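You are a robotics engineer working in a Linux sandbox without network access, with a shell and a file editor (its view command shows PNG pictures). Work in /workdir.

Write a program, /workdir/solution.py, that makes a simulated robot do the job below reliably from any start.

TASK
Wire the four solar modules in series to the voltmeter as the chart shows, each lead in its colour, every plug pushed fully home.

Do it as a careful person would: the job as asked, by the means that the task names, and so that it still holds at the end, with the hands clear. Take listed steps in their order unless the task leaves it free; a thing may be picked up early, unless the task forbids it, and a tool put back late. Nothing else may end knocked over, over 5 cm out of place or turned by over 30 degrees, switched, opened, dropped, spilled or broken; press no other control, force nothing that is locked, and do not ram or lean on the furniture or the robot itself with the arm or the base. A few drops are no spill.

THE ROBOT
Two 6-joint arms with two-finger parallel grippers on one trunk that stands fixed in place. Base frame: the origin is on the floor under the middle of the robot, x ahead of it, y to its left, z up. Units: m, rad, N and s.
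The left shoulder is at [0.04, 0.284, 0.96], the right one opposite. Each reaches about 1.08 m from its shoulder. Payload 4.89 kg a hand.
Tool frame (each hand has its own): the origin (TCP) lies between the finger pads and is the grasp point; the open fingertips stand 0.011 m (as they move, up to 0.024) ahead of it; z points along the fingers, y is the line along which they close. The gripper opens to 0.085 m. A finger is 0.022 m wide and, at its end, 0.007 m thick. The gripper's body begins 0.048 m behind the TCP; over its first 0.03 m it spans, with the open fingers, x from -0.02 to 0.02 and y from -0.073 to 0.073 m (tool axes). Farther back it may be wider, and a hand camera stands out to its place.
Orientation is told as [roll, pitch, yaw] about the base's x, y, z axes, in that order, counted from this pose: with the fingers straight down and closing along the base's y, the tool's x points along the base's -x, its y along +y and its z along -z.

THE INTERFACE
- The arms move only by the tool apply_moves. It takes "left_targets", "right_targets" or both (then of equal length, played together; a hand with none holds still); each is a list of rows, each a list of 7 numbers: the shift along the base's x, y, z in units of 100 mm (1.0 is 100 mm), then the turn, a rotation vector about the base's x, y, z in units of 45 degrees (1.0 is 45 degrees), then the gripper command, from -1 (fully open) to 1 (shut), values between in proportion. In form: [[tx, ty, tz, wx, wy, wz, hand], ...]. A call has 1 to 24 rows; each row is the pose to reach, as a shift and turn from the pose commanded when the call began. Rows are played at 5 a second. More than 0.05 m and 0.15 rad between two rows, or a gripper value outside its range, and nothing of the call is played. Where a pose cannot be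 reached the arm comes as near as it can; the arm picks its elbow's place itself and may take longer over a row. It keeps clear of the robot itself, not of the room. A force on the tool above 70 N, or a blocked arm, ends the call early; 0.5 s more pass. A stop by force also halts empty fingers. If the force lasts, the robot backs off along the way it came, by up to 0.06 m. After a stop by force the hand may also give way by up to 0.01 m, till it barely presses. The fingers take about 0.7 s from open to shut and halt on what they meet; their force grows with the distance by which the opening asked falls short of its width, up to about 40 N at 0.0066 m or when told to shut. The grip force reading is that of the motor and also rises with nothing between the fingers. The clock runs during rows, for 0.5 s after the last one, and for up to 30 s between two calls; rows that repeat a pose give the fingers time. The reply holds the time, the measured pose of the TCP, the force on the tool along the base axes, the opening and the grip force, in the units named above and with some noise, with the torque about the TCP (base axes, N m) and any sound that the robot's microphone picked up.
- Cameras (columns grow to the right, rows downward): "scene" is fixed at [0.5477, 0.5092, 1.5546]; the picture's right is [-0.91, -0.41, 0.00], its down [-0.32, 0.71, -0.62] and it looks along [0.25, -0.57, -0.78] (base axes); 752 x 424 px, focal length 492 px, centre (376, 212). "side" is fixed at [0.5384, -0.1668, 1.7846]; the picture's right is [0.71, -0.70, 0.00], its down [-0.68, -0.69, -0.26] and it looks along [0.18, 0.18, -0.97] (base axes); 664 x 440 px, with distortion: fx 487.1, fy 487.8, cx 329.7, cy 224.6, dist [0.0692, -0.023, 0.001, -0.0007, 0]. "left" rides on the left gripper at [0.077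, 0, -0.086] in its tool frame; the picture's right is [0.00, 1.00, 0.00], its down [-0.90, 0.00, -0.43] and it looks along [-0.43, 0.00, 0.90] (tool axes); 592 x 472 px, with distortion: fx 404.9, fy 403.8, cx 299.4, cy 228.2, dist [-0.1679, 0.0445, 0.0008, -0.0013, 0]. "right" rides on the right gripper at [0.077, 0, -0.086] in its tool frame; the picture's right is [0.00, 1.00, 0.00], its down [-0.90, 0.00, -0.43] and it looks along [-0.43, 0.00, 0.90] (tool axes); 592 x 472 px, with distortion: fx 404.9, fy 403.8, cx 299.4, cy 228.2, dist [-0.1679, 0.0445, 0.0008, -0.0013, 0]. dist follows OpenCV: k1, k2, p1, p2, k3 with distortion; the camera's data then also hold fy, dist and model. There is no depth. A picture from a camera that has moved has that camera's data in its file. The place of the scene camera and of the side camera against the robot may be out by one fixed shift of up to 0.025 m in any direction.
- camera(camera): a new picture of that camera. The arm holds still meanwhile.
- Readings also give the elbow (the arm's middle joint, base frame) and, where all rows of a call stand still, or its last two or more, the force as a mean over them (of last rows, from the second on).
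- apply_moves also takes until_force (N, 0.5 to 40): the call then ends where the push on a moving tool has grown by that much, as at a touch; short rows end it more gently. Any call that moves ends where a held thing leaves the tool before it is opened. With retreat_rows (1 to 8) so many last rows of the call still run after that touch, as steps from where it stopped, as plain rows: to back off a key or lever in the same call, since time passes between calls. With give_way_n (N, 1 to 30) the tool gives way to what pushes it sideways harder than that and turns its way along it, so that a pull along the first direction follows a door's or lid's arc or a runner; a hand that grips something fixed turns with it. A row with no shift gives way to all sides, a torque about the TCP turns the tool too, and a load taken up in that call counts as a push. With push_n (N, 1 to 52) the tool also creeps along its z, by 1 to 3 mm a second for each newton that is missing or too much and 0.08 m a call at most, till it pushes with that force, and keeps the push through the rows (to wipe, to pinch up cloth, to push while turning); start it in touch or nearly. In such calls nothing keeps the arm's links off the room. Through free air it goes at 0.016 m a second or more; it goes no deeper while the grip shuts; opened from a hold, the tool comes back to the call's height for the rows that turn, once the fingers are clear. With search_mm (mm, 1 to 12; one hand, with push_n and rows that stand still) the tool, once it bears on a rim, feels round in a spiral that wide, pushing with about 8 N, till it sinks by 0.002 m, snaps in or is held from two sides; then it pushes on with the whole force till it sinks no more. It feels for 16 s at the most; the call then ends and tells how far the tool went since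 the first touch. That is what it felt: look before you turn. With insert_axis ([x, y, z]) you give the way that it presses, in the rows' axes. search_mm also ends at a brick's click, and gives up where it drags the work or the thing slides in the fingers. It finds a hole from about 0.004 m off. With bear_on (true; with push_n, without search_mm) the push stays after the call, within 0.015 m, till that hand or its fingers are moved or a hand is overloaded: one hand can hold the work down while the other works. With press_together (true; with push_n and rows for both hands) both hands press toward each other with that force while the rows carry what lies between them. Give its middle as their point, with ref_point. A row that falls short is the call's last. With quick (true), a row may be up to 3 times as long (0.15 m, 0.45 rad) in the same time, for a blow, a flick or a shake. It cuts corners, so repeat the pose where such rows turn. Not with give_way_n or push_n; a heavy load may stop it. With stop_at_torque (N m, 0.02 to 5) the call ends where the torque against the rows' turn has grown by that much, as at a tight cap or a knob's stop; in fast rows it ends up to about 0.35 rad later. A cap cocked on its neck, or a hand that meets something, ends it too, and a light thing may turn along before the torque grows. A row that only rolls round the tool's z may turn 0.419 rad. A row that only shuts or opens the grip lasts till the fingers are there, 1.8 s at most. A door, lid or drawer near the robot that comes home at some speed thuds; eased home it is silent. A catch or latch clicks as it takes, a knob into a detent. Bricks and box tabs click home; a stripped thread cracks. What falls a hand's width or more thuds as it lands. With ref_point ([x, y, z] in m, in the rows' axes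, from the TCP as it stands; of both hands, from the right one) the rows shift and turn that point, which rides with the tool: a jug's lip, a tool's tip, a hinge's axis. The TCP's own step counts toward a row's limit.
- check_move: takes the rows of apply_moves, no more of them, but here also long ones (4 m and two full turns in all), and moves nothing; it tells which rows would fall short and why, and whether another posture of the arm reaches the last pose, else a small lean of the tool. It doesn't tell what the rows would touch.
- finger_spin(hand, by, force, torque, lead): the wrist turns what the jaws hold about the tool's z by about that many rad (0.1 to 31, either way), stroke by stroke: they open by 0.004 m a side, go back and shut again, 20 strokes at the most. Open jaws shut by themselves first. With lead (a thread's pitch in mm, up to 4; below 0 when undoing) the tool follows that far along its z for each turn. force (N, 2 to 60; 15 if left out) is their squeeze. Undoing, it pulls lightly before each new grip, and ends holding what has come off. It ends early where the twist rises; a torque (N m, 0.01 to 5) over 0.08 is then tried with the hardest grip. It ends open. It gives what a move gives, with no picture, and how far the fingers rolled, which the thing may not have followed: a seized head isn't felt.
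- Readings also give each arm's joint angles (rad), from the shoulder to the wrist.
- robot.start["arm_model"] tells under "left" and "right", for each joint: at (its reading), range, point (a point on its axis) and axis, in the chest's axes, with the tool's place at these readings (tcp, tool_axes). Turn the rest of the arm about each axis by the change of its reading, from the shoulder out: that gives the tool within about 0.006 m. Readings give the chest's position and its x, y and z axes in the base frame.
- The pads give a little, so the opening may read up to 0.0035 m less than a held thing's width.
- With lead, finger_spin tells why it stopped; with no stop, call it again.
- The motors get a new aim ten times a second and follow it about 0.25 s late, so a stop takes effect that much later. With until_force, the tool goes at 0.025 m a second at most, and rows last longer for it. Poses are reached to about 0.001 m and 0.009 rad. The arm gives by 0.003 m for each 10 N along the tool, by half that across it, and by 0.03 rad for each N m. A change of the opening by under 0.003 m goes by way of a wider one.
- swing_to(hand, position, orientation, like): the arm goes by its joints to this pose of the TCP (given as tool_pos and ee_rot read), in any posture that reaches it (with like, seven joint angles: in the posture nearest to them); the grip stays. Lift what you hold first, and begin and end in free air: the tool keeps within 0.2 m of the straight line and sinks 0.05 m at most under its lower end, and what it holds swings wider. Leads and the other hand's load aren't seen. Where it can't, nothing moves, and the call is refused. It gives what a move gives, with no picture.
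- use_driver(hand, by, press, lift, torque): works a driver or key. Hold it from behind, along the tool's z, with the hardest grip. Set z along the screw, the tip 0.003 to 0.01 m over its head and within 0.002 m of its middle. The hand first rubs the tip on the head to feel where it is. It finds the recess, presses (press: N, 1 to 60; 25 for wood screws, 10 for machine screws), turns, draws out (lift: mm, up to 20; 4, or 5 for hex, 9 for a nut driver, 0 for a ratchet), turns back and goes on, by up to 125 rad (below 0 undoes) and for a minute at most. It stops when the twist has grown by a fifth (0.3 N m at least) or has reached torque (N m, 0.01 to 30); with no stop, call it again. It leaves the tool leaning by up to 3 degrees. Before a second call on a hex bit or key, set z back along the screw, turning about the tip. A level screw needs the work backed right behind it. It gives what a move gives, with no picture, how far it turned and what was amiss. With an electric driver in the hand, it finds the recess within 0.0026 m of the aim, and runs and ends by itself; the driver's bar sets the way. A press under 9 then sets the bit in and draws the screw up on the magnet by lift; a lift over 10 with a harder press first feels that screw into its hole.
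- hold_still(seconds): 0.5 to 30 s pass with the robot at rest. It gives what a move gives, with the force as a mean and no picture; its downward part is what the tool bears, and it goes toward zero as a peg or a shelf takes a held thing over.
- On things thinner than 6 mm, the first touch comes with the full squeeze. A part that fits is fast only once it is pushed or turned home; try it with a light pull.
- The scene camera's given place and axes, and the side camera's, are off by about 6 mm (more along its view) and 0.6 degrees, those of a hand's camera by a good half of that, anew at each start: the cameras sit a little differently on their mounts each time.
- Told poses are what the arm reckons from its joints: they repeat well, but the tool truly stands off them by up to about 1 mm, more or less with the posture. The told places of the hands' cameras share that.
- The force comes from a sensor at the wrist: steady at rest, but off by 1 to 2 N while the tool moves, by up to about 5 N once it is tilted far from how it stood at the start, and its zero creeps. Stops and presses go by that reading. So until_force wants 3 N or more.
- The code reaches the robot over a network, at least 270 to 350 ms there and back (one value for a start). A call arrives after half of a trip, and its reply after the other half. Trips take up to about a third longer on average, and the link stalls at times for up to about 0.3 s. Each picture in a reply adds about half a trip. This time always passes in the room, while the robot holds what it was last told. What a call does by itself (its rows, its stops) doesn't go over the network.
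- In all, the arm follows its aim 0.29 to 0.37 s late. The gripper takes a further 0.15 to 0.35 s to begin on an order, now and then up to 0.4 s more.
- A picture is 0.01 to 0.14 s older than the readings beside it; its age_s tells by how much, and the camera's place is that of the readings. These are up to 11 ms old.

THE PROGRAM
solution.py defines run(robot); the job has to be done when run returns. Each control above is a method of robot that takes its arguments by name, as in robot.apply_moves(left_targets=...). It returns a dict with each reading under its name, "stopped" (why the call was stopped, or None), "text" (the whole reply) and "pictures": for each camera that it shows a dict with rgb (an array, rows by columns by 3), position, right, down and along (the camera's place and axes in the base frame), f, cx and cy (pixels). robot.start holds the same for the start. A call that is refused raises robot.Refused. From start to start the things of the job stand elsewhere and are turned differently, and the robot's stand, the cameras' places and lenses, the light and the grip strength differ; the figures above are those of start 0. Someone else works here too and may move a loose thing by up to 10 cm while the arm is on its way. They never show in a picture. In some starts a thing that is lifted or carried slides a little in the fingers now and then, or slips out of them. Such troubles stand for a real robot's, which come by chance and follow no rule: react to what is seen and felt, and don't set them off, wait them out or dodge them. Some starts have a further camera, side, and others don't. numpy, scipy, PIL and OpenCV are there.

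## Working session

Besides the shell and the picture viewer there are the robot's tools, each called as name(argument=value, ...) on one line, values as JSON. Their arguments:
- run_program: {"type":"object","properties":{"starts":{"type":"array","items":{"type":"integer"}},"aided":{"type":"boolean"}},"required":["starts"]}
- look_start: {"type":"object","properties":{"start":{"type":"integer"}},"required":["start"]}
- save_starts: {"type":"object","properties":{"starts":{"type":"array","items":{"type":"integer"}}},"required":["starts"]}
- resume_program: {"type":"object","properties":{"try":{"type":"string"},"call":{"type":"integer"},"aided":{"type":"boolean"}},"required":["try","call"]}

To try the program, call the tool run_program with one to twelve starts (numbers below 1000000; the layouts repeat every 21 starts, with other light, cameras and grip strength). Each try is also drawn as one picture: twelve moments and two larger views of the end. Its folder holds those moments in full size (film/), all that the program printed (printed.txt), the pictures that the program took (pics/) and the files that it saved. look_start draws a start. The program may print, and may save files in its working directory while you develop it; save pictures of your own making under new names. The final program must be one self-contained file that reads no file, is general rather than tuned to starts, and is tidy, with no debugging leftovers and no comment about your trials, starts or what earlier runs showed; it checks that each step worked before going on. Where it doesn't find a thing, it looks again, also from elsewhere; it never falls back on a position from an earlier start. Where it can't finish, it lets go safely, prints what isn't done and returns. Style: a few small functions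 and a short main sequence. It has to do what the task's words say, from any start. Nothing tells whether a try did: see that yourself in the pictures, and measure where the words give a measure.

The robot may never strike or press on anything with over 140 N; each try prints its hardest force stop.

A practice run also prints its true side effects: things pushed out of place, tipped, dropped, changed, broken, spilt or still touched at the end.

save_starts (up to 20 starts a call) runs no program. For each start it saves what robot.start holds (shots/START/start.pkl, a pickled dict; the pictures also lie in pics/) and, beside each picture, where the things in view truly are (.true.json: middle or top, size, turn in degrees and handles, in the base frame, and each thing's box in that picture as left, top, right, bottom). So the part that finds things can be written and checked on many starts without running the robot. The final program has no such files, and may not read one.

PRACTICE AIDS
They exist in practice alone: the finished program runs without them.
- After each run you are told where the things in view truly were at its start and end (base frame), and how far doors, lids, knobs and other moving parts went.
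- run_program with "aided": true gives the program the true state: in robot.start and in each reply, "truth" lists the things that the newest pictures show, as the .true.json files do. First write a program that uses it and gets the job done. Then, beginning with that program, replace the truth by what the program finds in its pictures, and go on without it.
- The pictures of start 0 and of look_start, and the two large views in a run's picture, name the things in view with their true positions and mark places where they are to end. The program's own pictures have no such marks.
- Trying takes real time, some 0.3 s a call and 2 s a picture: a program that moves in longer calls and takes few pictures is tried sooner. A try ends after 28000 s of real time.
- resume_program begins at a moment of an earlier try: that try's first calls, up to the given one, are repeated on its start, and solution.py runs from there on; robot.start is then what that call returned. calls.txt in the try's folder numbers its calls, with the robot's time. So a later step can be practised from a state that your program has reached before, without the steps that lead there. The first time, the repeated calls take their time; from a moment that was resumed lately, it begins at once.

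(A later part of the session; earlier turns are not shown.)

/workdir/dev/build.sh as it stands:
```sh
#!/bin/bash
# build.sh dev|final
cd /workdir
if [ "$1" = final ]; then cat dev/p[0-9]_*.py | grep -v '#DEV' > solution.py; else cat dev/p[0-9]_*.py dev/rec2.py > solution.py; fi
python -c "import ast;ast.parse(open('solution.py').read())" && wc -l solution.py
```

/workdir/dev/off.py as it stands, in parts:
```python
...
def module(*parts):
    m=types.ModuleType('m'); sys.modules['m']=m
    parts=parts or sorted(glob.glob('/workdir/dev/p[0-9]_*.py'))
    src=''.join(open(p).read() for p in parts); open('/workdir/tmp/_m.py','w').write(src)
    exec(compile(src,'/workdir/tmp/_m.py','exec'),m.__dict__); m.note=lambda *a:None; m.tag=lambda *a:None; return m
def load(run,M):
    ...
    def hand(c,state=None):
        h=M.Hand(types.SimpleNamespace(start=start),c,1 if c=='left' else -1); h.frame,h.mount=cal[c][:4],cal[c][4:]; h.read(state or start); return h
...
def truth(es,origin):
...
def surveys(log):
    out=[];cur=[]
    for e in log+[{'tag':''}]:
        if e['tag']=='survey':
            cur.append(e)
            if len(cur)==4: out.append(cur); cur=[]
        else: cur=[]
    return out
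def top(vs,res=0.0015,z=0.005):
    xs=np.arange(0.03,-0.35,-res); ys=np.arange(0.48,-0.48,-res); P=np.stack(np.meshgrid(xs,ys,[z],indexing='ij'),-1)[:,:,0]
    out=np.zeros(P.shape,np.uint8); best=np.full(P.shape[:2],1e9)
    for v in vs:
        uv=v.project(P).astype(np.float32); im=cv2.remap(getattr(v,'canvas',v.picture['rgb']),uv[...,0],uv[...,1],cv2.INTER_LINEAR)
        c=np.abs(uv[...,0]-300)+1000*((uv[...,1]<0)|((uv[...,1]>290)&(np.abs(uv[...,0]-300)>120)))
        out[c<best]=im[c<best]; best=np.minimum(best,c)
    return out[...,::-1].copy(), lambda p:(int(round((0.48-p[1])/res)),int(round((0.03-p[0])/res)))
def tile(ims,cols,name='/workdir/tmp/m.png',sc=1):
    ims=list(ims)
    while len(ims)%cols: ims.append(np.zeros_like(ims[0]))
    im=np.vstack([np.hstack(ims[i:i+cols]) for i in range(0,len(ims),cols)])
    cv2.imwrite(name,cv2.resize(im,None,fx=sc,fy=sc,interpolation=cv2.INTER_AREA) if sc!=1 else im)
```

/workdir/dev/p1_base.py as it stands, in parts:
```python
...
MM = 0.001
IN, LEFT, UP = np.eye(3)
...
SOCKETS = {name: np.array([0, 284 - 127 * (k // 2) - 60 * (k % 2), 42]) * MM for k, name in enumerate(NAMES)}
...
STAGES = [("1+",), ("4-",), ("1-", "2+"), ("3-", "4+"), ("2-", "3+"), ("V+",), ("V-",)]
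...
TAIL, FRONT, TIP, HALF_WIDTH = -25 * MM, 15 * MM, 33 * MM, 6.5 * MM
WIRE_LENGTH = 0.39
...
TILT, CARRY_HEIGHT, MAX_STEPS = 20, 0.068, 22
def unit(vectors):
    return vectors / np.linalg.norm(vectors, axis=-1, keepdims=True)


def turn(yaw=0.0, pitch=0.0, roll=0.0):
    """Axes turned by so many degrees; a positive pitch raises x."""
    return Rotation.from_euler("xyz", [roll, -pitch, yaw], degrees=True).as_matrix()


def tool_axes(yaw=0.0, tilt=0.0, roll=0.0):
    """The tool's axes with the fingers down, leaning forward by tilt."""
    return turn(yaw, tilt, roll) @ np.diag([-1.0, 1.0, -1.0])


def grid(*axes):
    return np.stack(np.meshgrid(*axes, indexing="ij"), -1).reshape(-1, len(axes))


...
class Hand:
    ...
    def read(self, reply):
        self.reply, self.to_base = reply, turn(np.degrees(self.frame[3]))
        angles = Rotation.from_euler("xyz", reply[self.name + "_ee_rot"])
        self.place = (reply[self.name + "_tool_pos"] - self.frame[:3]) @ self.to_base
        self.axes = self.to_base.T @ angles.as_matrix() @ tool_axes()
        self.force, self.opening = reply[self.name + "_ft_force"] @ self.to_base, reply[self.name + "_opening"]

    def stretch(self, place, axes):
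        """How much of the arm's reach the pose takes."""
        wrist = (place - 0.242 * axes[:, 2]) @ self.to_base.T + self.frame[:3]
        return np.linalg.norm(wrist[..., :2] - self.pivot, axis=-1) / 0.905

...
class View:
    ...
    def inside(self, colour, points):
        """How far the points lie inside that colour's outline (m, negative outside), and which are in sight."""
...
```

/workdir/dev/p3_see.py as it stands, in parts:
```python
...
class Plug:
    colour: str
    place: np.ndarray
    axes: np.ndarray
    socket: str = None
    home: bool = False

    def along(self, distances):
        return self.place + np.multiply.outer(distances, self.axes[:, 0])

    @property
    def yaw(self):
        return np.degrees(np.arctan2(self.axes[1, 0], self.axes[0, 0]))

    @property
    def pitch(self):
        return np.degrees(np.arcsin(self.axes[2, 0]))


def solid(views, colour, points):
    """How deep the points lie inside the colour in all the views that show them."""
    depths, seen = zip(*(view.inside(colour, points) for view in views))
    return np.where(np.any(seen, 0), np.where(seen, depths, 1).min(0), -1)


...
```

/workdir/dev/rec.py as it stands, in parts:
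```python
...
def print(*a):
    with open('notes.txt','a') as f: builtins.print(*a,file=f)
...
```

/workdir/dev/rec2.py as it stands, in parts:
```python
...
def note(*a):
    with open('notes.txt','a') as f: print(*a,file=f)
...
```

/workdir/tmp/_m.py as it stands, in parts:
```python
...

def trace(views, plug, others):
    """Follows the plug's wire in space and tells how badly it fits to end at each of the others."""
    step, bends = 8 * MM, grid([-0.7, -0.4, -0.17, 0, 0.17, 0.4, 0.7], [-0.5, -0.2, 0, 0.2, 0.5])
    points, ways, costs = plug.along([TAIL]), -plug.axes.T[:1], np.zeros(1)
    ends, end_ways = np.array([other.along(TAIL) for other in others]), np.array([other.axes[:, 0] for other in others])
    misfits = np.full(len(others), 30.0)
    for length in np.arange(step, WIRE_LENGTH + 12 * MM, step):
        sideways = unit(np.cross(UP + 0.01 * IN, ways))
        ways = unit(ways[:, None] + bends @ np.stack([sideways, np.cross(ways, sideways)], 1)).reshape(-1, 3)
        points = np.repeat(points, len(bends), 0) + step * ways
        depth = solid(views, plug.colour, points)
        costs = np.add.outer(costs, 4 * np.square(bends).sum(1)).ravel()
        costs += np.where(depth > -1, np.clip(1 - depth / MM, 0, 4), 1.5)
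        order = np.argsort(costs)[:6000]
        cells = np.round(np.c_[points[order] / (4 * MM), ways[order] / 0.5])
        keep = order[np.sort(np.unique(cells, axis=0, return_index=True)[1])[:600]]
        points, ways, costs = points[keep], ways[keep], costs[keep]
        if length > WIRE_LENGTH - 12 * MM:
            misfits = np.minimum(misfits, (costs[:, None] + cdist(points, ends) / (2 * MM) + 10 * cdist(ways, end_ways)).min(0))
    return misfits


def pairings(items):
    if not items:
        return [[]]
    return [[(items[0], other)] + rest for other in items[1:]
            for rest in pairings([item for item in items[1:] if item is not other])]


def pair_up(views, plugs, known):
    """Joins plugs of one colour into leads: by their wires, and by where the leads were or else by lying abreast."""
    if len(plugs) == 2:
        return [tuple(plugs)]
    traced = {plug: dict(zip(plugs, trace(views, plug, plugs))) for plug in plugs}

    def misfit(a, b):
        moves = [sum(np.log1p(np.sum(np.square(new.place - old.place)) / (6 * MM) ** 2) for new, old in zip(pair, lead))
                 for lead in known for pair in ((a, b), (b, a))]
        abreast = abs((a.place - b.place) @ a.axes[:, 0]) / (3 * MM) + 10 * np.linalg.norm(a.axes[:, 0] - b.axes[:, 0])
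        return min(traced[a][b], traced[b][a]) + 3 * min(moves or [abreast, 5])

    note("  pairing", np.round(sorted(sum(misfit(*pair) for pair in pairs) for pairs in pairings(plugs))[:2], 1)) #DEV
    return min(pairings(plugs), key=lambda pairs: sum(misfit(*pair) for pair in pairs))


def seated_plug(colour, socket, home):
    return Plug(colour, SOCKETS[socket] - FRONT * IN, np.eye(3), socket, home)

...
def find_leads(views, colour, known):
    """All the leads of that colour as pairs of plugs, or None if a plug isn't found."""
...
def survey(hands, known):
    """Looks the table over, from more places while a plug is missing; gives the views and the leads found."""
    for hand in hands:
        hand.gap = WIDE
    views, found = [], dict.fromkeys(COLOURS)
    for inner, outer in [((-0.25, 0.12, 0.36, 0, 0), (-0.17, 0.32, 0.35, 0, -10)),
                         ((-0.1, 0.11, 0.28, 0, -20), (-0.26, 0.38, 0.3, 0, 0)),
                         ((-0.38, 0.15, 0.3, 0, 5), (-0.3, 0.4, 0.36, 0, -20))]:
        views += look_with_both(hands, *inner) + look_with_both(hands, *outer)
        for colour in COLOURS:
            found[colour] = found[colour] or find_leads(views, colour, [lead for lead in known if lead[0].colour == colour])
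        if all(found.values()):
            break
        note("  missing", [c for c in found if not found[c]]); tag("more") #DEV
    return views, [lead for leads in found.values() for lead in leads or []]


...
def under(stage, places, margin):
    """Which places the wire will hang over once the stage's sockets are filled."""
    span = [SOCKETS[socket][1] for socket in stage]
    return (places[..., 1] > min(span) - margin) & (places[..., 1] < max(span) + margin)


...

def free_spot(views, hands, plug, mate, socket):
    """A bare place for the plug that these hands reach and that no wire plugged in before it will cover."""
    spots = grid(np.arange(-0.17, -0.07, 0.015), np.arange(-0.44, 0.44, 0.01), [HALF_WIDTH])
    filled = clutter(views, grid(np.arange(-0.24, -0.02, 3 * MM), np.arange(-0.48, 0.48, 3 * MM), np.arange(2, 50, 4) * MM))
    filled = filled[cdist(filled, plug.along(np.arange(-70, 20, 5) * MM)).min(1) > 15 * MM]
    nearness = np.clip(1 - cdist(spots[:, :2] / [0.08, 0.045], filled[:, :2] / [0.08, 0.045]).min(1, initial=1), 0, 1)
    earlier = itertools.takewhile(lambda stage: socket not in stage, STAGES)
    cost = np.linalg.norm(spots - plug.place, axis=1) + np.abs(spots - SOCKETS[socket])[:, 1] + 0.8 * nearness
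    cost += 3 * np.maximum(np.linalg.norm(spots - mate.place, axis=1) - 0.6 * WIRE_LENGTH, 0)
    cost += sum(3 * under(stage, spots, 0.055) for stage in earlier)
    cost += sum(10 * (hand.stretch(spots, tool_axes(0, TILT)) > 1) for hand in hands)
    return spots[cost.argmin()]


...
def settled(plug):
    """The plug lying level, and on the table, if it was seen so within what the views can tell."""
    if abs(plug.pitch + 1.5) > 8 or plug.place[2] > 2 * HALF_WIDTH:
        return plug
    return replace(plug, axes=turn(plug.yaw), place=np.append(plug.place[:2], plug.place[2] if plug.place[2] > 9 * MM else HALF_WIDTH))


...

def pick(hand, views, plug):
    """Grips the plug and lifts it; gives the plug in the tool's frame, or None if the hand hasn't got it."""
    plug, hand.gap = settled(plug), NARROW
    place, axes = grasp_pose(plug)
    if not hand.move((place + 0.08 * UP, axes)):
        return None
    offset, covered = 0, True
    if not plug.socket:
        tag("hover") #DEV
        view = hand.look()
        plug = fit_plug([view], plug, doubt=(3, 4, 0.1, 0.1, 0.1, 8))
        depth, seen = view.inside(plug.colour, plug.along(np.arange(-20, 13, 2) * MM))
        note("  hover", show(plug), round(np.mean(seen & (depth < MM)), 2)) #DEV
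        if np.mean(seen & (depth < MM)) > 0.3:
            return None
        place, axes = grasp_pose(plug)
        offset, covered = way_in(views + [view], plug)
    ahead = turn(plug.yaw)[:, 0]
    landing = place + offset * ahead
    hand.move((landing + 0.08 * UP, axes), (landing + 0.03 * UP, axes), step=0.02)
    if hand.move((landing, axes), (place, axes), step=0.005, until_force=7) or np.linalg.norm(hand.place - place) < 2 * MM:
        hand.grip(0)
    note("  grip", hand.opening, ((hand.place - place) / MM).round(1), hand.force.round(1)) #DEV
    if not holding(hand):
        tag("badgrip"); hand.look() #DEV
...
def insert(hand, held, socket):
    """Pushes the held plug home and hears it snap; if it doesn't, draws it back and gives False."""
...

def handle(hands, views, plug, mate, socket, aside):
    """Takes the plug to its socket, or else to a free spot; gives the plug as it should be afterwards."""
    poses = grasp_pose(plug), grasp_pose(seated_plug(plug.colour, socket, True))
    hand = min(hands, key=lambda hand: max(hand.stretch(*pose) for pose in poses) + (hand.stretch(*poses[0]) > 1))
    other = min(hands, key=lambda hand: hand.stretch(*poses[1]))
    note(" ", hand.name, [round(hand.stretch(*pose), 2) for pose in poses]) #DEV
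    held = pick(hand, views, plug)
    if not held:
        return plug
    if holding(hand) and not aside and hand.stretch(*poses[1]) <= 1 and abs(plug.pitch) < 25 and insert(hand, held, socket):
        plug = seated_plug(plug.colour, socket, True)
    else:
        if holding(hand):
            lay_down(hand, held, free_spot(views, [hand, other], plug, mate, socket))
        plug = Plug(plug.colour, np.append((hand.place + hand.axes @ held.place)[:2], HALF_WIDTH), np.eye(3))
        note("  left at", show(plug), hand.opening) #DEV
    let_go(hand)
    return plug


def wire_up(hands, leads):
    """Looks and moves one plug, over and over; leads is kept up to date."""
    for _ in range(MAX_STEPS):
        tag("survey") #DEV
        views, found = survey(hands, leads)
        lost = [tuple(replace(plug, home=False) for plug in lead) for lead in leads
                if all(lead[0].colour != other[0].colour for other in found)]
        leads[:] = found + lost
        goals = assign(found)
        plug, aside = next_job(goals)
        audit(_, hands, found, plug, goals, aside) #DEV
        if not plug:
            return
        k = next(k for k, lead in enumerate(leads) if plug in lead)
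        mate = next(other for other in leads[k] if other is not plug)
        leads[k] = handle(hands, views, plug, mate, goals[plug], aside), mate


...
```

```bash
cd /workdir && export OMP_NUM_THREADS=1 OPENBLAS_NUM_THREADS=1; cat > dev/ed.py <<'E'
import glob
def sub(old,new,count=1):
    hits=[f for f in glob.glob('/workdir/dev/p[0-9]_*.py')+['/workdir/dev/rec2.py'] if old in open(f).read()]
    assert len(hits)==1 and open(hits[0]).read().count(old)==count,(hits,old)
    s=open(hits[0]).read(); open(hits[0],'w').write(s.replace(old,new))
def func(name,new):
    """replace a top-level def"""
    import re
    hits=[f for f in glob.glob('/workdir/dev/p[0-9]_*.py') if re.search(r'^def %s\('%name,open(f).read(),re.M)]
    assert len(hits)==1,(name,hits)
    s=open(hits[0]).read(); a=re.search(r'^def %s\('%name,s,re.M).start(); m=re.search(r'^(def|class|@)',s[a+4:],re.M); b=a+4+m.start() if m else len(s)
    open(hits[0],'w').write(s[:a]+(new.strip('\n')+('\n' if name=='run' else '\n\n\n') if new else '')+s[b:])
E
python - <<'E'
import sys; sys.path.insert(0,'dev')
from ed import *
sub('''    home: bool = False

''','''    home: bool = False
    wire: np.ndarray = None

''')
func('clutter','')
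func('trace','''
def trace(views, plug, others):
    """Follows the plug's wire in space; for each of the others, the best course that ends there and its misfit."""
    step, bends = 8 * MM, grid([-0.7, -0.4, -0.17, 0, 0.17, 0.4, 0.7], [-0.5, -0.2, 0, 0.2, 0.5])
    courses, ways, costs = plug.along([[TAIL]]), -plug.axes.T[:1], np.zeros(1)
    best = dict.fromkeys(others, (np.inf, None))
    for length in np.arange(step, WIRE_LENGTH + 12 * MM, step):
        sideways = unit(np.cross(UP + 0.01 * IN, ways))
        ways = unit(ways[:, None] + bends @ np.stack([sideways, np.cross(ways, sideways)], 1)).reshape(-1, 3)
        points = np.repeat(courses[:, -1], len(bends), 0) + step * ways
        depth = solid(views, plug.colour, points)
        costs = np.add.outer(costs, 4 * np.square(bends).sum(1)).ravel()
        costs += np.where(depth > -1, np.clip(1 - depth / MM, 0, 4), 1.5)
        order = np.argsort(costs)[:6000]
        cells = np.round(np.c_[points[order] / (4 * MM), ways[order] / 0.5])
        keep = order[np.sort(np.unique(cells, axis=0, return_index=True)[1])[:600]]
        courses, ways, costs = np.hstack([courses[keep // len(bends)], points[keep, None]]), ways[keep], costs[keep]
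        for other in others if length > WIRE_LENGTH - 12 * MM else []:
            misfits = costs + np.linalg.norm(courses[:, -1] - other.along(TAIL), axis=1) / (2 * MM)
            misfits += 10 * np.linalg.norm(ways - other.axes[:, 0], axis=1)
            if misfits.min() < best[other][0]:
                best[other] = misfits.min(), courses[misfits.argmin()]
    return best
''')
func('pair_up','''
def pair_up(views, plugs, known):
    """Joins plugs of one colour into leads: by their wires, and by where the leads were or else by lying abreast."""
    traced = {plug: trace(views, plug, plugs) for plug in plugs}

    def misfit(a, b):
        moves = [sum(np.log1p(np.sum(np.square(new.place - old.place)) / (6 * MM) ** 2) for new, old in zip(pair, lead))
                 for lead in known for pair in ((a, b), (b, a))]
        abreast = abs((a.place - b.place) @ a.axes[:, 0]) / (3 * MM) + 10 * np.linalg.norm(a.axes[:, 0] - b.axes[:, 0])
        return min(traced[a][b][0], traced[b][a][0], 30) + 3 * min(moves or [abreast, 5])

    if len(plugs) > 2: note("  pairing", np.round(sorted(sum(misfit(*pair) for pair in pairs) for pairs in pairings(plugs))[:2], 1)) #DEV
    leads = min(pairings(plugs), key=lambda pairs: sum(misfit(*pair) for pair in pairs))
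    for plug, mate in leads + [lead[::-1] for lead in leads]:
        course = ndimage.zoom(traced[plug][mate][1], (2, 1), order=1)
        plug.wire = course[solid(views, plug.colour, course) > -MM]
    return leads
''')
func('way_in','''
def way_in(plug, things):
    """Where along the plug the fingers can come down clear of the things, and whether one lies over its pin."""
    x, y, z = ((things - plug.place) @ turn(plug.yaw) / MM).T
    weights = np.clip((z + 3) / 6, 0, 1) * np.clip((24 - np.abs(y)) / 5, 0, 1)
    offsets = [offset for offset in range(-60, 60, 5) if offset <= 0 or plug.along(offset * MM)[0] < -0.035]
    costs = [weights @ np.clip((19 - np.abs(x - offset + z / 3)) / 5, 0, 1) + abs(offset) / 30 + (offset > 0) for offset in offsets]
    note("  way in", offsets[np.argmin(costs)], np.round(costs).astype(int).tolist(), "pin", (weights @ ((np.abs(y) < 7) & (np.abs(x - 25) < 12))).round(1)) #DEV
    return offsets[np.argmin(costs)] * MM, weights @ ((np.abs(y) < 7) & (np.abs(x - 25) < 12)) > 0.5
''')
sub("offset, covered = way_in(views + [view], plug)","offset, covered = way_in(plug, things)")
sub("def pick(hand, views, plug):","def pick(hand, plug, things):")
sub("held = pick(hand, views, plug)","held = pick(hand, plug, things)")
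sub("def handle(hands, views, plug, mate, socket, aside):","def handle(hands, plug, mate, socket, aside, things):")
sub("free_spot(views, [hand, other], plug, mate, socket)","free_spot([hand, other], plug, mate, socket, things)")
sub("handle(hands, views, plug, mate, goals[plug], aside), mate","handle(hands, plug, mate, goals[plug], aside, things_round(plug, found)), mate")
sub("views, found = survey(hands, leads)","found = survey(hands, leads)")
sub("    return views, [lead for leads","    return [lead for leads")
sub("; gives the views and the leads found.","; gives the leads found.")
func('free_spot','''
def things_round(plug, leads):
    """Points on all other plugs and on all wires, but for the piece just behind this plug."""
    points = []
    for lead in leads:
        wire = np.vstack([end.wire for end in lead])
        if plug in lead:
            wire = wire[cdist(wire, np.vstack([plug.along([TAIL]), plug.wire[:18]])).min(1) > 8 * MM]
        points += [wire] + [end.place + grid(range(-20, 30, 5), [-5, 5], [5]) * MM @ end.axes.T for end in lead if end is not plug]
    return np.vstack(points)


def free_spot(hands, plug, mate, socket, things):
    """A bare place for the plug that these hands reach and that no wire plugged in before it will cover."""
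    spots = grid(np.arange(-0.17, -0.07, 0.015), np.arange(-0.44, 0.44, 0.01), [HALF_WIDTH])
    cost = np.linalg.norm(spots - plug.place, axis=1) + np.abs(spots - SOCKETS[socket])[:, 1]
    cost += 0.8 * np.maximum(1 - cdist(spots[:, :2] / [0.08, 0.045], things[:, :2] / [0.08, 0.045]).min(1), 0)
    cost += 3 * np.maximum(np.linalg.norm(spots - mate.place, axis=1) - 0.6 * WIRE_LENGTH, 0)
    cost += sum(3 * under(stage, spots, 0.055) for stage in itertools.takewhile(lambda stage: socket not in stage, STAGES))
    cost += sum(10 * (hand.stretch(spots, tool_axes(0, TILT)) > 1) for hand in hands)
    return spots[cost.argmin()]
''')
E
cat > tmp/t_plan.py <<'E'
import sys; sys.path.insert(0,'dev')
from off import *
from multiprocessing import Pool
M=module(); cv2.setNumThreads(1)
def one(d):
    out=[]; M.note=lambda *a:out.append(' '.join(map(str,a)))
    log,org,view=load(d,M); es=surveys(log)[0]; vs=[view(e) for e in es]; T=truth(es,org); t0=time.process_time()
    leads=sum([M.find_leads(vs,c,[]) for c in M.COLOURS],[]); t1=time.process_time(); out.clear()
    ok=[len({min(T,key=lambda t:np.linalg.norm(t['place']-p.place))['lead'] for p in l}) for l in leads]
    im,px=top(vs)
    for p2 in sum(leads,()):
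        o=M.way_in(M.settled(p2),M.things_round(p2,leads)); 
        for q in p2.wire: cv2.circle(im,px(q),1,(255,0,0) if q[2]<0.006 else (0,255,0) if q[2]<0.012 else (255,0,255),-1)
        if not(o[0] or o[1]): out.pop()
        else: out[-1]+=' %s %s'%(p2.colour,(p2.place*1000).round())
    return [(d,max(ok),round(t1-t0,1))]+out,im
if __name__=='__main__':
    R=Pool(2).map(one,sorted(sum([glob.glob(a) for a in sys.argv[1:]],[])),1)
    for r,im in R: print(*r,sep='\n')
    tile([im for r,im in R],3)
E
python tmp/t_plan.py 'runs/00[56]*'
```

```text
('runs/005_start1', 1, 16.5)
('runs/005_start4', 1, 17.7)
('runs/006_start12', 1, 15.8)
('runs/006_start14', 1, 18.1)
('runs/006_start15', 1, 18.2)
('runs/006_start16', 1, 18.0)
  way in -60 [4, 7, 9, 12, 14, 17, 19, 19, 18, 18, 18, 18, 18, 19, 19, 20, 20, 19, 19, 17, 16, 15, 14, 13] pin 13.5 red [-172.  171.    8.]
('runs/006_start18', 1, 17.4)
  way in -5 [2, 2, 2, 2, 1, 1, 1, 1, 1, 0, 0, 0, 0, 2, 2, 2, 3, 3, 3, 3, 3, 3, 4, 5] pin 0.2 yellow [-165.  -71.    6.]
('runs/006_start2', 1, 16.8)
  way in 30 [7, 8, 8, 8, 7, 7, 7, 7, 7, 7, 7, 7, 7, 7, 6, 5, 4, 3, 2, 2, 2, 2, 3, 3] pin 0.0 black [-190. -242.    5.]
('runs/006_start3', 1, 17.1)
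('runs/006_start5', 1, 17.3)
('runs/006_start6', 1, 17.2)
('runs/006_start8', 1, 17.8)
```

View /workdir/tmp/m.png

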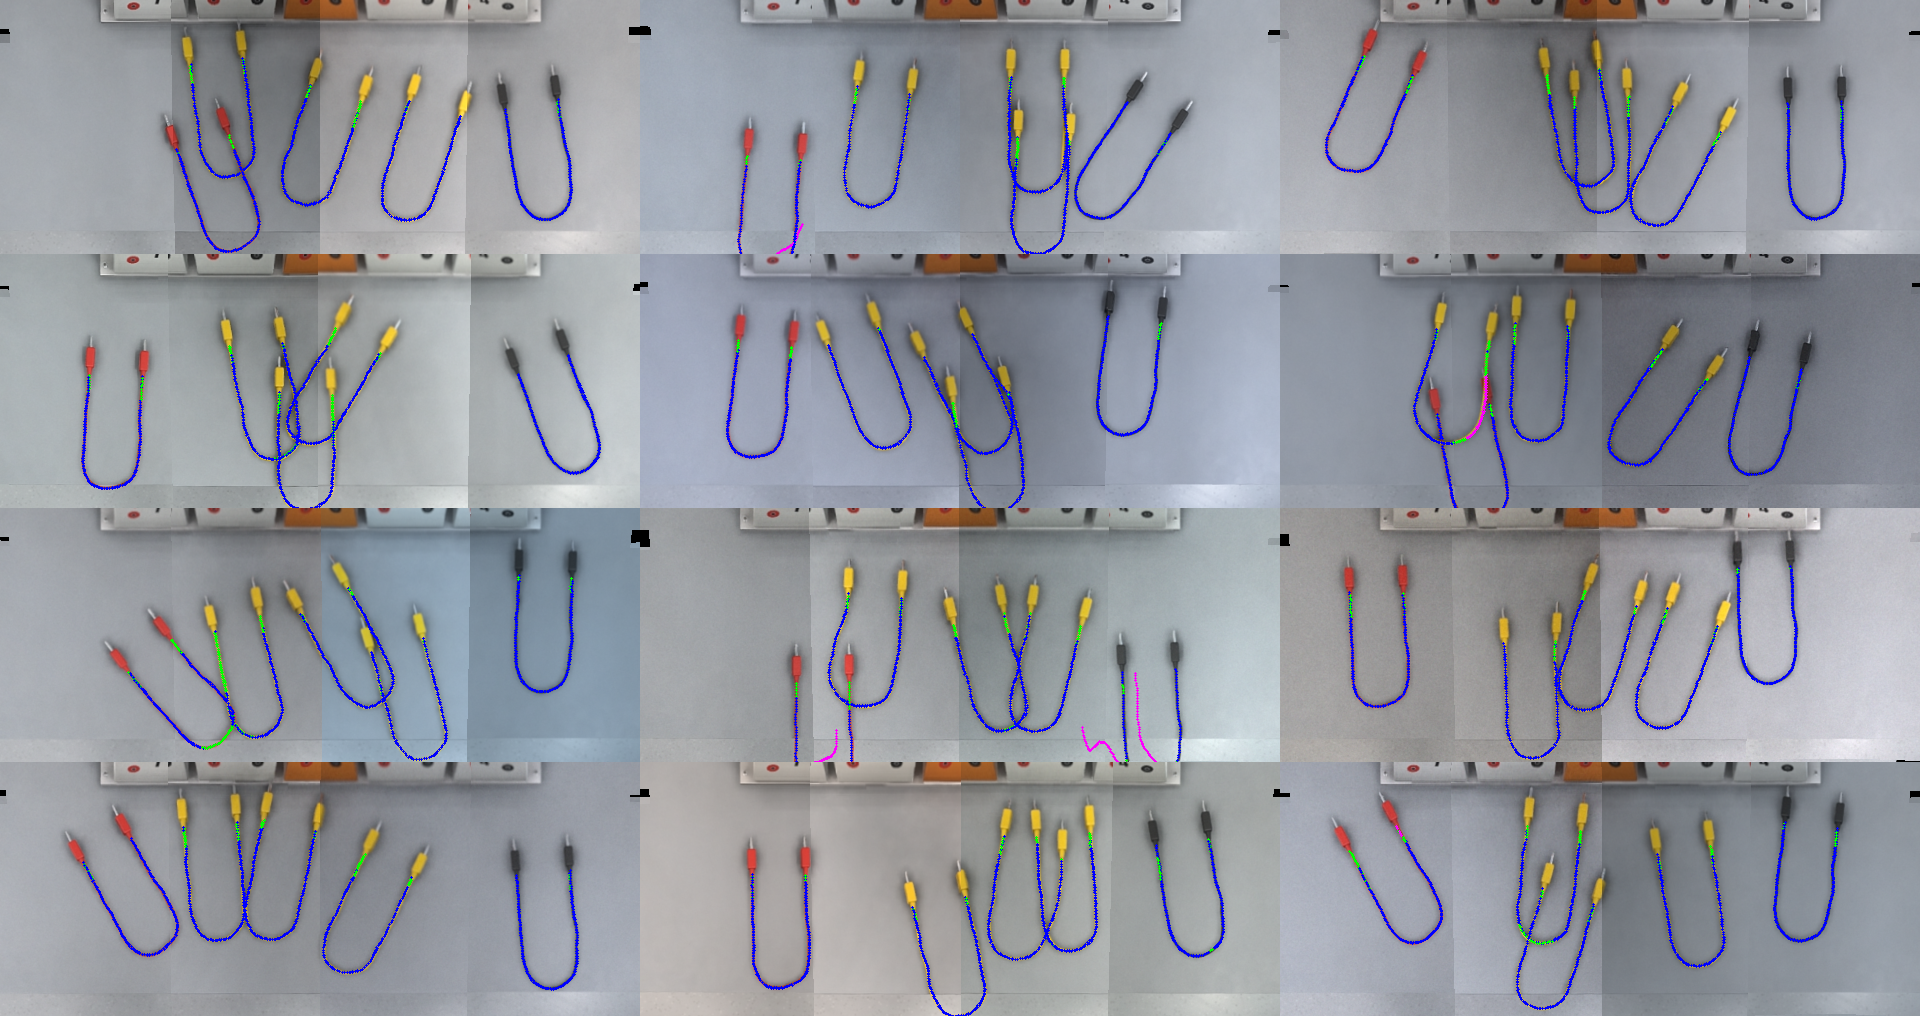

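```bash
cd /workdir && python - <<'E'
import sys; sys.path.insert(0,'dev')
from ed import *
sub('''        plug.wire = course[solid(views, plug.colour, course) > -MM]
''','''        depths, seen = np.transpose([view.inside(plug.colour, course) for view in views], (1, 0, 2))
        plug.wire = course[np.sum(seen * (depths > -MM), 0) > 1]
''')
E
dev/build.sh dev
```

```text
735 solution.py
```

run_program(starts=[1,2,4,5,8,12,14,15,16,18], aided=true)

```text
start 1: the program ran to its end; ended at 871 s after 348 calls; force stops 0; side effects: none; picture: runs/007_start1/film.png
truly, at the start (base frame, m): red lead middle [0.626, 0.115, 0.743]; red plug middle [0.728, 0.194, 0.746], turned -71.0 degrees; red plug middle [0.752, 0.117, 0.747], turned -70.0 degrees; yellow lead middle [0.741, 0.114, 0.743]; yellow plug middle [0.856, 0.169, 0.746], turned -83.0 degrees; yellow plug middle [0.866, 0.089, 0.746], turned -83.0 degrees; yellow lead middle [0.698, -0.024, 0.743]; yellow plug middle [0.825, -0.024, 0.746], turned -109.0 degrees; yellow plug middle [0.8, -0.1, 0.746], turned -109.0 degrees; yellow lead middle [0.674, -0.172, 0.743]; yellow plug middle [0.802, -0.171, 0.746], turned -108.0 degrees; yellow plug middle [0.777, -0.248, 0.746], turned -108.0 degrees; black lead middle [0.676, -0.361, 0.743]; black plug middle [0.79, -0.303, 0.746], turned -81.0 degrees; black plug middle [0.802, -0.382, 0.746], turned -81.0 degrees
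truly, at the end (base frame, m): red lead middle [0.809, 0.097, 0.758]; red plug middle [0.885, 0.254, 0.782], turned -90.0 degrees; red plug middle [0.877, -0.092, 0.747], turned -139.0 degrees; yellow lead middle [0.767, 0.161, 0.76]; yellow plug middle [0.886, 0.194, 0.782], turned -90.0 degrees; yellow plug middle [0.886, 0.127, 0.782], turned -90.0 degrees; yellow lead middle [0.698, -0.024, 0.743]; yellow plug middle [0.825, -0.024, 0.746], turned -109.0 degrees; yellow plug middle [0.8, -0.1, 0.746], turned -109.0 degrees; yellow lead middle [0.767, -0.225, 0.762]; yellow plug middle [0.886, -0.187, 0.782], turned -90.0 degrees; yellow plug middle [0.886, -0.254, 0.782], turned -90.0 degrees; black lead middle [0.738, -0.321, 0.752]; black plug middle [0.886, -0.314, 0.782], turned -90.0 degrees; black plug middle [0.813, -0.39, 0.746], turned -95.0 degrees; wiring chart middle [1.157, -0.083, 0.873], turned -92.0 degrees
Not done: the yellow lead from 2- to 3+.
Not done: the red lead from 1+ to V+.
Not done: the black lead from V- to 4-.

start 2: the program ran to its end; ended at 716 s after 279 calls; force stops 0; side effects: none; picture: runs/007_start2/film.png
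truly, at the start (base frame, m): red lead middle [0.574, 0.174, 0.738]; red plug middle [0.694, 0.216, 0.746], turned -90.0 degrees; red plug middle [0.695, 0.136, 0.747], turned -90.0 degrees; yellow lead middle [0.702, 0.111, 0.743]; yellow plug middle [0.823, 0.136, 0.746], turned -93.0 degrees; yellow plug middle [0.819, 0.056, 0.746], turned -93.0 degrees; yellow lead middle [0.671, -0.082, 0.743]; yellow plug middle [0.779, -0.014, 0.746], turned -76.0 degrees; yellow plug middle [0.798, -0.092, 0.746], turned -79.0 degrees; yellow lead middle [0.67, -0.153, 0.744]; yellow plug middle [0.798, -0.14, 0.746], turned -99.0 degrees; yellow plug middle [0.779, -0.219, 0.746], turned -104.0 degrees; black lead middle [0.591, -0.319, 0.741]; black plug middle [0.711, -0.273, 0.746], turned -87.0 degrees; black plug middle [0.715, -0.353, 0.746], turned -87.0 degrees
truly, at the end (base frame, m): red lead middle [0.783, 0.127, 0.766]; red plug middle [0.886, 0.254, 0.782], turned -90.0 degrees; red plug middle [0.886, 0.0, 0.782], turned -90.0 degrees; yellow lead middle [0.769, 0.166, 0.76]; yellow plug middle [0.886, 0.194, 0.782], turned -90.0 degrees; yellow plug middle [0.886, 0.127, 0.782], turned -90.0 degrees; yellow lead middle [0.777, -0.04, 0.759]; yellow plug middle [0.886, 0.067, 0.782], turned -90.0 degrees; yellow plug middle [0.886, -0.127, 0.782], turned -90.0 degrees; yellow lead middle [0.782, -0.18, 0.761]; yellow plug middle [0.886, -0.187, 0.782], turned -90.0 degrees; yellow plug middle [0.886, -0.254, 0.782], turned -90.0 degrees; black lead middle [0.784, -0.183, 0.764]; black plug middle [0.886, -0.06, 0.782], turned -90.0 degrees; black plug middle [0.886, -0.314, 0.782], turned -90.0 degrees

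start 4: the program ran to its end; ended at 983 s after 376 calls; force stops 0; side effects: none; picture: runs/007_start4/film.png
truly, at the start (base frame, m): red lead middle [0.599, 0.258, 0.742]; red plug middle [0.723, 0.288, 0.746], turned -95.0 degrees; red plug middle [0.716, 0.208, 0.746], turned -95.0 degrees; yellow lead middle [0.696, 0.1, 0.743]; yellow plug middle [0.823, 0.121, 0.746], turned -99.0 degrees; yellow plug middle [0.81, 0.042, 0.746], turned -99.0 degrees; yellow lead middle [0.718, -0.144, 0.743]; yellow plug middle [0.84, -0.106, 0.746], turned -92.0 degrees; yellow plug middle [0.839, -0.186, 0.746], turned -91.0 degrees; yellow lead middle [0.625, -0.149, 0.743]; yellow plug middle [0.749, -0.117, 0.747], turned -92.0 degrees; yellow plug middle [0.744, -0.195, 0.746], turned -93.0 degrees; black lead middle [0.671, -0.262, 0.743]; black plug middle [0.795, -0.294, 0.746], turned -123.0 degrees; black plug middle [0.752, -0.362, 0.746], turned -123.0 degrees
truly, at the end (base frame, m): red lead middle [0.737, 0.248, 0.752]; red plug middle [0.886, 0.254, 0.782], turned -90.0 degrees; red plug middle [0.812, 0.176, 0.746], turned -99.0 degrees; yellow lead middle [0.696, 0.1, 0.743]; yellow plug middle [0.823, 0.121, 0.746], turned -99.0 degrees; yellow plug middle [0.81, 0.042, 0.746], turned -99.0 degrees; yellow lead middle [0.718, -0.144, 0.743]; yellow plug middle [0.84, -0.106, 0.746], turned -92.0 degrees; yellow plug middle [0.839, -0.186, 0.746], turned -91.0 degrees; yellow lead middle [0.625, -0.149, 0.743]; yellow plug middle [0.749, -0.117, 0.747], turned -92.0 degrees; yellow plug middle [0.744, -0.195, 0.746], turned -93.0 degrees; black lead middle [0.737, -0.285, 0.752]; black plug middle [0.886, -0.314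, 0.782], turned -90.0 degrees; black plug middle [0.763, -0.39, 0.746], turned -131.0 degrees; wiring chart middle [1.099, 0.064, 0.873], turned -89.0 degrees
Not done: the yellow lead from 1- to 2+.
Not done: the yellow lead from 3- to 4+.
Not done: the yellow lead from 2- to 3+.
Not done: the red lead from 1+ to V+.
Not done: the black lead from V- to 4-.

start 5: the program ran to its end; ended at 572 s after 220 calls; force stops 0; side effects: none; picture: runs/007_start5/film.png
truly, at the start (base frame, m): red lead middle [0.712, 0.144, 0.743]; red plug middle [0.799, 0.238, 0.746], turned -61.0 degrees; red plug middle [0.837, 0.168, 0.746], turned -61.0 degrees; yellow lead middle [0.739, 0.028, 0.743]; yellow plug middle [0.857, 0.078, 0.746], turned -85.0 degrees; yellow plug middle [0.864, -0.002, 0.746], turned -85.0 degrees; yellow lead middle [0.739, -0.064, 0.743]; yellow plug middle [0.866, -0.049, 0.746], turned -102.0 degrees; yellow plug middle [0.85, -0.127, 0.746], turned -102.0 degrees; yellow lead middle [0.685, -0.189, 0.743]; yellow plug middle [0.812, -0.208, 0.746], turned -116.0 degrees; yellow plug middle [0.776, -0.279, 0.746], turned -116.0 degrees; black lead middle [0.664, -0.472, 0.743]; black plug middle [0.782, -0.422, 0.746], turned -85.0 degrees; black plug middle [0.788, -0.501, 0.746], turned -85.0 degrees
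truly, at the end (base frame, m): red lead middle [0.793, 0.027, 0.771]; red plug middle [0.886, -0.1, 0.782], turned -90.0 degrees; red plug middle [0.886, 0.154, 0.782], turned -90.0 degrees; yellow lead middle [0.767, 0.056, 0.76]; yellow plug middle [0.886, 0.094, 0.782], turned -90.0 degrees; yellow plug middle [0.886, 0.027, 0.782], turned -90.0 degrees; yellow lead middle [0.774, -0.13, 0.761]; yellow plug middle [0.886, -0.033, 0.782], turned -90.0 degrees; yellow plug middle [0.886, -0.227, 0.782], turned -90.0 degrees; yellow lead middle [0.771, -0.297, 0.761]; yellow plug middle [0.886, -0.287, 0.782], turned -90.0 degrees; yellow plug middle [0.886, -0.354, 0.782], turned -90.0 degrees; black lead middle [0.79, -0.291, 0.774]; black plug middle [0.886, -0.414, 0.782], turned -90.0 degrees; black plug middle [0.886, -0.16, 0.782], turned -90.0 degrees

start 8: the program ran to its end; ended at 613 s after 241 calls; force stops 0; side effects: none; picture: runs/007_start8/film.png
truly, at the start (base frame, m): red lead middle [0.73, 0.266, 0.743]; red plug middle [0.818, 0.358, 0.746], turned -62.0 degrees; red plug middle [0.856, 0.288, 0.746], turned -62.0 degrees; yellow lead middle [0.635, 0.044, 0.743]; yellow plug middle [0.762, 0.048, 0.746], turned -106.0 degrees; yellow plug middle [0.74, -0.029, 0.746], turned -107.0 degrees; yellow lead middle [0.734, 0.05, 0.743]; yellow plug middle [0.859, 0.076, 0.746], turned -96.0 degrees; yellow plug middle [0.851, -0.003, 0.746], turned -96.0 degrees; yellow lead middle [0.7, -0.171, 0.743]; yellow plug middle [0.814, -0.113, 0.746], turned -81.0 degrees; yellow plug middle [0.826, -0.192, 0.746], turned -81.0 degrees; black lead middle [0.737, -0.336, 0.743]; black plug middle [0.862, -0.309,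 0.746], turned -96.0 degrees; black plug middle [0.853, -0.389, 0.746], turned -96.0 degrees
truly, at the end (base frame, m): red lead middle [0.792, 0.127, 0.77]; red plug middle [0.886, 0.0, 0.782], turned -90.0 degrees; red plug middle [0.886, 0.254, 0.782], turned -90.0 degrees; yellow lead middle [0.774, -0.031, 0.761]; yellow plug middle [0.886, 0.067, 0.782], turned -90.0 degrees; yellow plug middle [0.886, -0.127, 0.782], turned -90.0 degrees; yellow lead middle [0.768, 0.155, 0.76]; yellow plug middle [0.886, 0.194, 0.782], turned -90.0 degrees; yellow plug middle [0.886, 0.127, 0.782], turned -90.0 degrees; yellow lead middle [0.771, -0.198, 0.761]; yellow plug middle [0.886, -0.187, 0.782], turned -90.0 degrees; yellow plug middle [0.886, -0.254, 0.782], turned -90.0 degrees; black lead middle [0.79, -0.192, 0.774]; black plug middle [0.886, -0.314, 0.782], turned -90.0 degrees; black plug middle [0.886, -0.06, 0.782], turned -90.0 degrees

start 12: the program ran to its end; ended at 594 s after 233 calls; force stops 0; side effects: none; picture: runs/007_start12/film.png
truly, at the start (base frame, m): red lead middle [0.743, 0.325, 0.743]; red plug middle [0.87, 0.313, 0.746], turned -114.0 degrees; red plug middle [0.838, 0.24, 0.746], turned -114.0 degrees; yellow lead middle [0.726, -0.004, 0.743]; yellow plug middle [0.841, 0.054, 0.746], turned -82.0 degrees; yellow plug middle [0.852, -0.025, 0.746], turned -82.0 degrees; yellow lead middle [0.687, -0.034, 0.743]; yellow plug middle [0.808, 0.009, 0.746], turned -88.0 degrees; yellow plug middle [0.81, -0.071, 0.746], turned -88.0 degrees; yellow lead middle [0.663, -0.132, 0.743]; yellow plug middle [0.79, -0.152, 0.746], turned -117.0 degrees; yellow plug middle [0.753, -0.223, 0.746],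 turned -117.0 degrees; black lead middle [0.677, -0.354, 0.743]; black plug middle [0.798, -0.312, 0.746], turned -89.0 degrees; black plug middle [0.799, -0.392, 0.746], turned -89.0 degrees
truly, at the end (base frame, m): red lead middle [0.789, 0.133, 0.771]; red plug middle [0.886, 0.0, 0.782], turned -90.0 degrees; red plug middle [0.886, 0.254, 0.782], turned -90.0 degrees; yellow lead middle [0.77, 0.138, 0.761]; yellow plug middle [0.886, 0.194, 0.782], turned -90.0 degrees; yellow plug middle [0.886, 0.127, 0.782], turned -90.0 degrees; yellow lead middle [0.774, -0.03, 0.761]; yellow plug middle [0.886, 0.067, 0.782], turned -90.0 degrees; yellow plug middle [0.886, -0.127, 0.782], turned -90.0 degrees; yellow lead middle [0.771, -0.197, 0.761]; yellow plug middle [0.886, -0.187, 0.782], turned -90.0 degrees; yellow plug middle [0.886, -0.254, 0.782], turned -90.0 degrees; black lead middle [0.79, -0.192, 0.773]; black plug middle [0.886, -0.314, 0.782], turned -90.0 degrees; black plug middle [0.886, -0.06, 0.782], turned -90.0 degrees

start 14: the program ran to its end; ended at 869 s after 334 calls; force stops 4, the hardest at 70 N; side effects: none; picture: runs/007_start14/film.png
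truly, at the start (base frame, m): red lead middle [0.652, 0.332, 0.743]; red plug middle [0.775, 0.364, 0.746], turned -94.0 degrees; red plug middle [0.77, 0.284, 0.746], turned -94.0 degrees; yellow lead middle [0.622, 0.041, 0.744]; yellow plug middle [0.745, 0.081, 0.746], turned -91.0 degrees; yellow plug middle [0.742, 0.003, 0.747], turned -88.0 degrees; yellow lead middle [0.698, 0.098, 0.743]; yellow plug middle [0.815, 0.16, 0.746], turned -80.0 degrees; yellow plug middle [0.819, 0.081, 0.746], turned -78.0 degrees; yellow lead middle [0.716, 0.009, 0.744]; yellow plug middle [0.839, -0.017, 0.746], turned -117.0 degrees; yellow plug middle [0.803, -0.086, 0.746], turned -121.0 degrees; black lead middle [0.675, -0.348, 0.743]; black plug middle [0.774, -0.268, 0.746], turned -69.0 degrees; black plug middle [0.802, -0.342, 0.746], turned -69.0 degrees
truly, at the end (base frame, m): red lead middle [0.737, 0.297, 0.752]; red plug middle [0.796, 0.387, 0.746], turned -66.0 degrees; red plug middle [0.886, 0.303, 0.782], turned -90.0 degrees; yellow lead middle [0.731, 0.021, 0.745]; yellow plug middle [0.854, 0.098, 0.747], turned -81.0 degrees; yellow plug middle [0.839, -0.081, 0.747], turned -113.0 degrees; yellow lead middle [0.803, 0.148, 0.76]; yellow plug middle [0.886, 0.244, 0.782], turned -90.0 degrees; yellow plug middle [0.886, 0.176, 0.782], turned -89.0 degrees; yellow lead middle [0.811, -0.042, 0.755]; yellow plug middle [0.878, 0.038, 0.749], turned -145.0 degrees; yellow plug middle [0.886, -0.204, 0.782], turned -90.0 degrees; black lead middle [0.737, -0.279, 0.752]; black plug middle [0.886, -0.264, 0.782], turned -90.0 degrees; black plug middle [0.814, -0.352, 0.746], turned -96.0 degrees; wiring chart middle [1.154, 0.014, 0.873],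 turned -92.0 degrees
Not done: the yellow lead from 3- to 4+.
Not done: the yellow lead from 2- to 3+.
Not done: the red lead from 1+ to V+.
Not done: the black lead from V- to 4-.

start 15: the program ran to its end; ended at 600 s after 235 calls; force stops 0; side effects: none; picture: runs/007_start15/film.png
truly, at the start (base frame, m): red lead middle [0.699, 0.323, 0.743]; red plug middle [0.824, 0.349, 0.746], turned -97.0 degrees; red plug middle [0.814, 0.27, 0.746], turned -97.0 degrees; yellow lead middle [0.713, 0.147, 0.743]; yellow plug middle [0.814, 0.226, 0.746], turned -70.0 degrees; yellow plug middle [0.841, 0.151, 0.746], turned -70.0 degrees; yellow lead middle [0.704, -0.001, 0.743]; yellow plug middle [0.798, 0.086, 0.746], turned -65.0 degrees; yellow plug middle [0.831, 0.013, 0.746], turned -65.0 degrees; yellow lead middle [0.619, -0.029, 0.743]; yellow plug middle [0.731, 0.035, 0.747], turned -80.0 degrees; yellow plug middle [0.745, -0.045, 0.746], turned -74.0 degrees; black lead middle [0.733, -0.23, 0.743]; black plug middle [0.858, -0.204, 0.746], turned -96.0 degrees; black plug middle [0.849, -0.284, 0.746], turned -96.0 degrees
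truly, at the end (base frame, m): red lead middle [0.792, 0.178, 0.77]; red plug middle [0.886, 0.05, 0.782], turned -90.0 degrees; red plug middle [0.886, 0.304, 0.782], turned -90.0 degrees; yellow lead middle [0.768, 0.205, 0.759]; yellow plug middle [0.886, 0.244, 0.782], turned -90.0 degrees; yellow plug middle [0.886, 0.177, 0.782], turned -90.0 degrees; yellow lead middle [0.774, 0.019, 0.761]; yellow plug middle [0.886, 0.117, 0.782], turned -90.0 degrees; yellow plug middle [0.886, -0.077, 0.782], turned -90.0 degrees; yellow lead middle [0.781, -0.141, 0.766]; yellow plug middle [0.886, -0.137, 0.782], turned -90.0 degrees; yellow plug middle [0.886, -0.204, 0.782], turned -90.0 degrees; black lead middle [0.784, -0.134, 0.764]; black plug middle [0.886, -0.01, 0.782], turned -90.0 degrees; black plug middle [0.886, -0.264, 0.782], turned -90.0 degrees

start 16: the program ran to its end; ended at 831 s after 316 calls; force stops 0; side effects: none; picture: runs/007_start16/film.png
truly, at the start (base frame, m): red lead middle [0.603, 0.157, 0.742]; red plug middle [0.714, 0.219, 0.746], turned -79.0 degrees; red plug middle [0.729, 0.141, 0.746], turned -79.0 degrees; yellow lead middle [0.716, 0.193, 0.748]; yellow plug middle [0.841, 0.209, 0.746], turned -101.0 degrees; yellow plug middle [0.825, 0.131, 0.746], turned -101.0 degrees; yellow lead middle [0.726, 0.063, 0.743]; yellow plug middle [0.85, 0.095, 0.746], turned -94.0 degrees; yellow plug middle [0.845, 0.015, 0.746], turned -94.0 degrees; yellow lead middle [0.683, -0.104, 0.743]; yellow plug middle [0.806, -0.138, 0.746], turned -124.0 degrees; yellow plug middle [0.762, -0.204, 0.746], turned -124.0 degrees; black lead middle [0.673, -0.271, 0.743]; black plug middle [0.8, -0.261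, 0.746], turned -104.0 degrees; black plug middle [0.781, -0.339, 0.746], turned -104.0 degrees
truly, at the end (base frame, m): red lead middle [0.785, 0.125, 0.762]; red plug middle [0.886, 0.254, 0.782], turned -90.0 degrees; red plug middle [0.886, 0.0, 0.782], turned -90.0 degrees; yellow lead middle [0.769, 0.161, 0.763]; yellow plug middle [0.886, 0.194, 0.782], turned -90.0 degrees; yellow plug middle [0.886, 0.127, 0.782], turned -90.0 degrees; yellow lead middle [0.775, -0.03, 0.759]; yellow plug middle [0.886, 0.067, 0.782], turned -90.0 degrees; yellow plug middle [0.886, -0.127, 0.782], turned -90.0 degrees; yellow lead middle [0.767, -0.215, 0.76]; yellow plug middle [0.886, -0.187, 0.782], turned -90.0 degrees; yellow plug middle [0.886, -0.254, 0.782], turned -90.0 degrees; black lead middle [0.783, -0.187, 0.766]; black plug middle [0.886, -0.06, 0.782], turned -90.0 degrees; black plug middle [0.886, -0.314, 0.782], turned -90.0 degrees

start 18: the program ran to its end; ended at 985 s after 443 calls; force stops 0; side effects: none; picture: runs/007_start18/film.png
truly, at the start (base frame, m): red lead middle [0.636, 0.117, 0.744]; red plug middle [0.705, 0.226, 0.746], turned -53.0 degrees; red plug middle [0.753, 0.162, 0.746], turned -53.0 degrees; yellow lead middle [0.663, 0.024, 0.744]; yellow plug middle [0.768, 0.086, 0.746], turned -77.0 degrees; yellow plug middle [0.794, 0.017, 0.746], turned -78.0 degrees; yellow lead middle [0.704, -0.131, 0.743]; yellow plug middle [0.792, -0.038, 0.746], turned -62.0 degrees; yellow plug middle [0.83, -0.109, 0.746], turned -61.0 degrees; yellow lead middle [0.628, -0.219, 0.743]; yellow plug middle [0.735, -0.15, 0.747], turned -74.0 degrees; yellow plug middle [0.755, -0.227, 0.746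], turned -76.0 degrees; black lead middle [0.729, -0.414, 0.743]; black plug middle [0.851, -0.378, 0.746], turned -92.0 degrees; black plug middle [0.849, -0.458, 0.746], turned -92.0 degrees
truly, at the end (base frame, m): red lead middle [0.801, 0.072, 0.771]; red plug middle [0.886, 0.204, 0.782], turned -90.0 degrees; red plug middle [0.886, -0.05, 0.782], turned 97.0 degrees; yellow lead middle [0.805, 0.051, 0.764]; yellow plug middle [0.886, 0.143, 0.782], turned -89.0 degrees; yellow plug middle [0.886, 0.077, 0.782], turned -90.0 degrees; yellow lead middle [0.775, -0.081, 0.759]; yellow plug middle [0.886, 0.017, 0.782], turned -90.0 degrees; yellow plug middle [0.886, -0.177, 0.782], turned -90.0 degrees; yellow lead middle [0.767, -0.274, 0.761]; yellow plug middle [0.886, -0.237, 0.782], turned -90.0 degrees; yellow plug middle [0.886, -0.304, 0.782], turned -90.0 degrees; black lead middle [0.749, -0.397, 0.752]; black plug middle [0.886, -0.364, 0.782], turned -90.0 degrees; black plug middle [0.849, -0.458, 0.746], turned -92.0 degrees
Not done: the black lead from V- to 4-.
```

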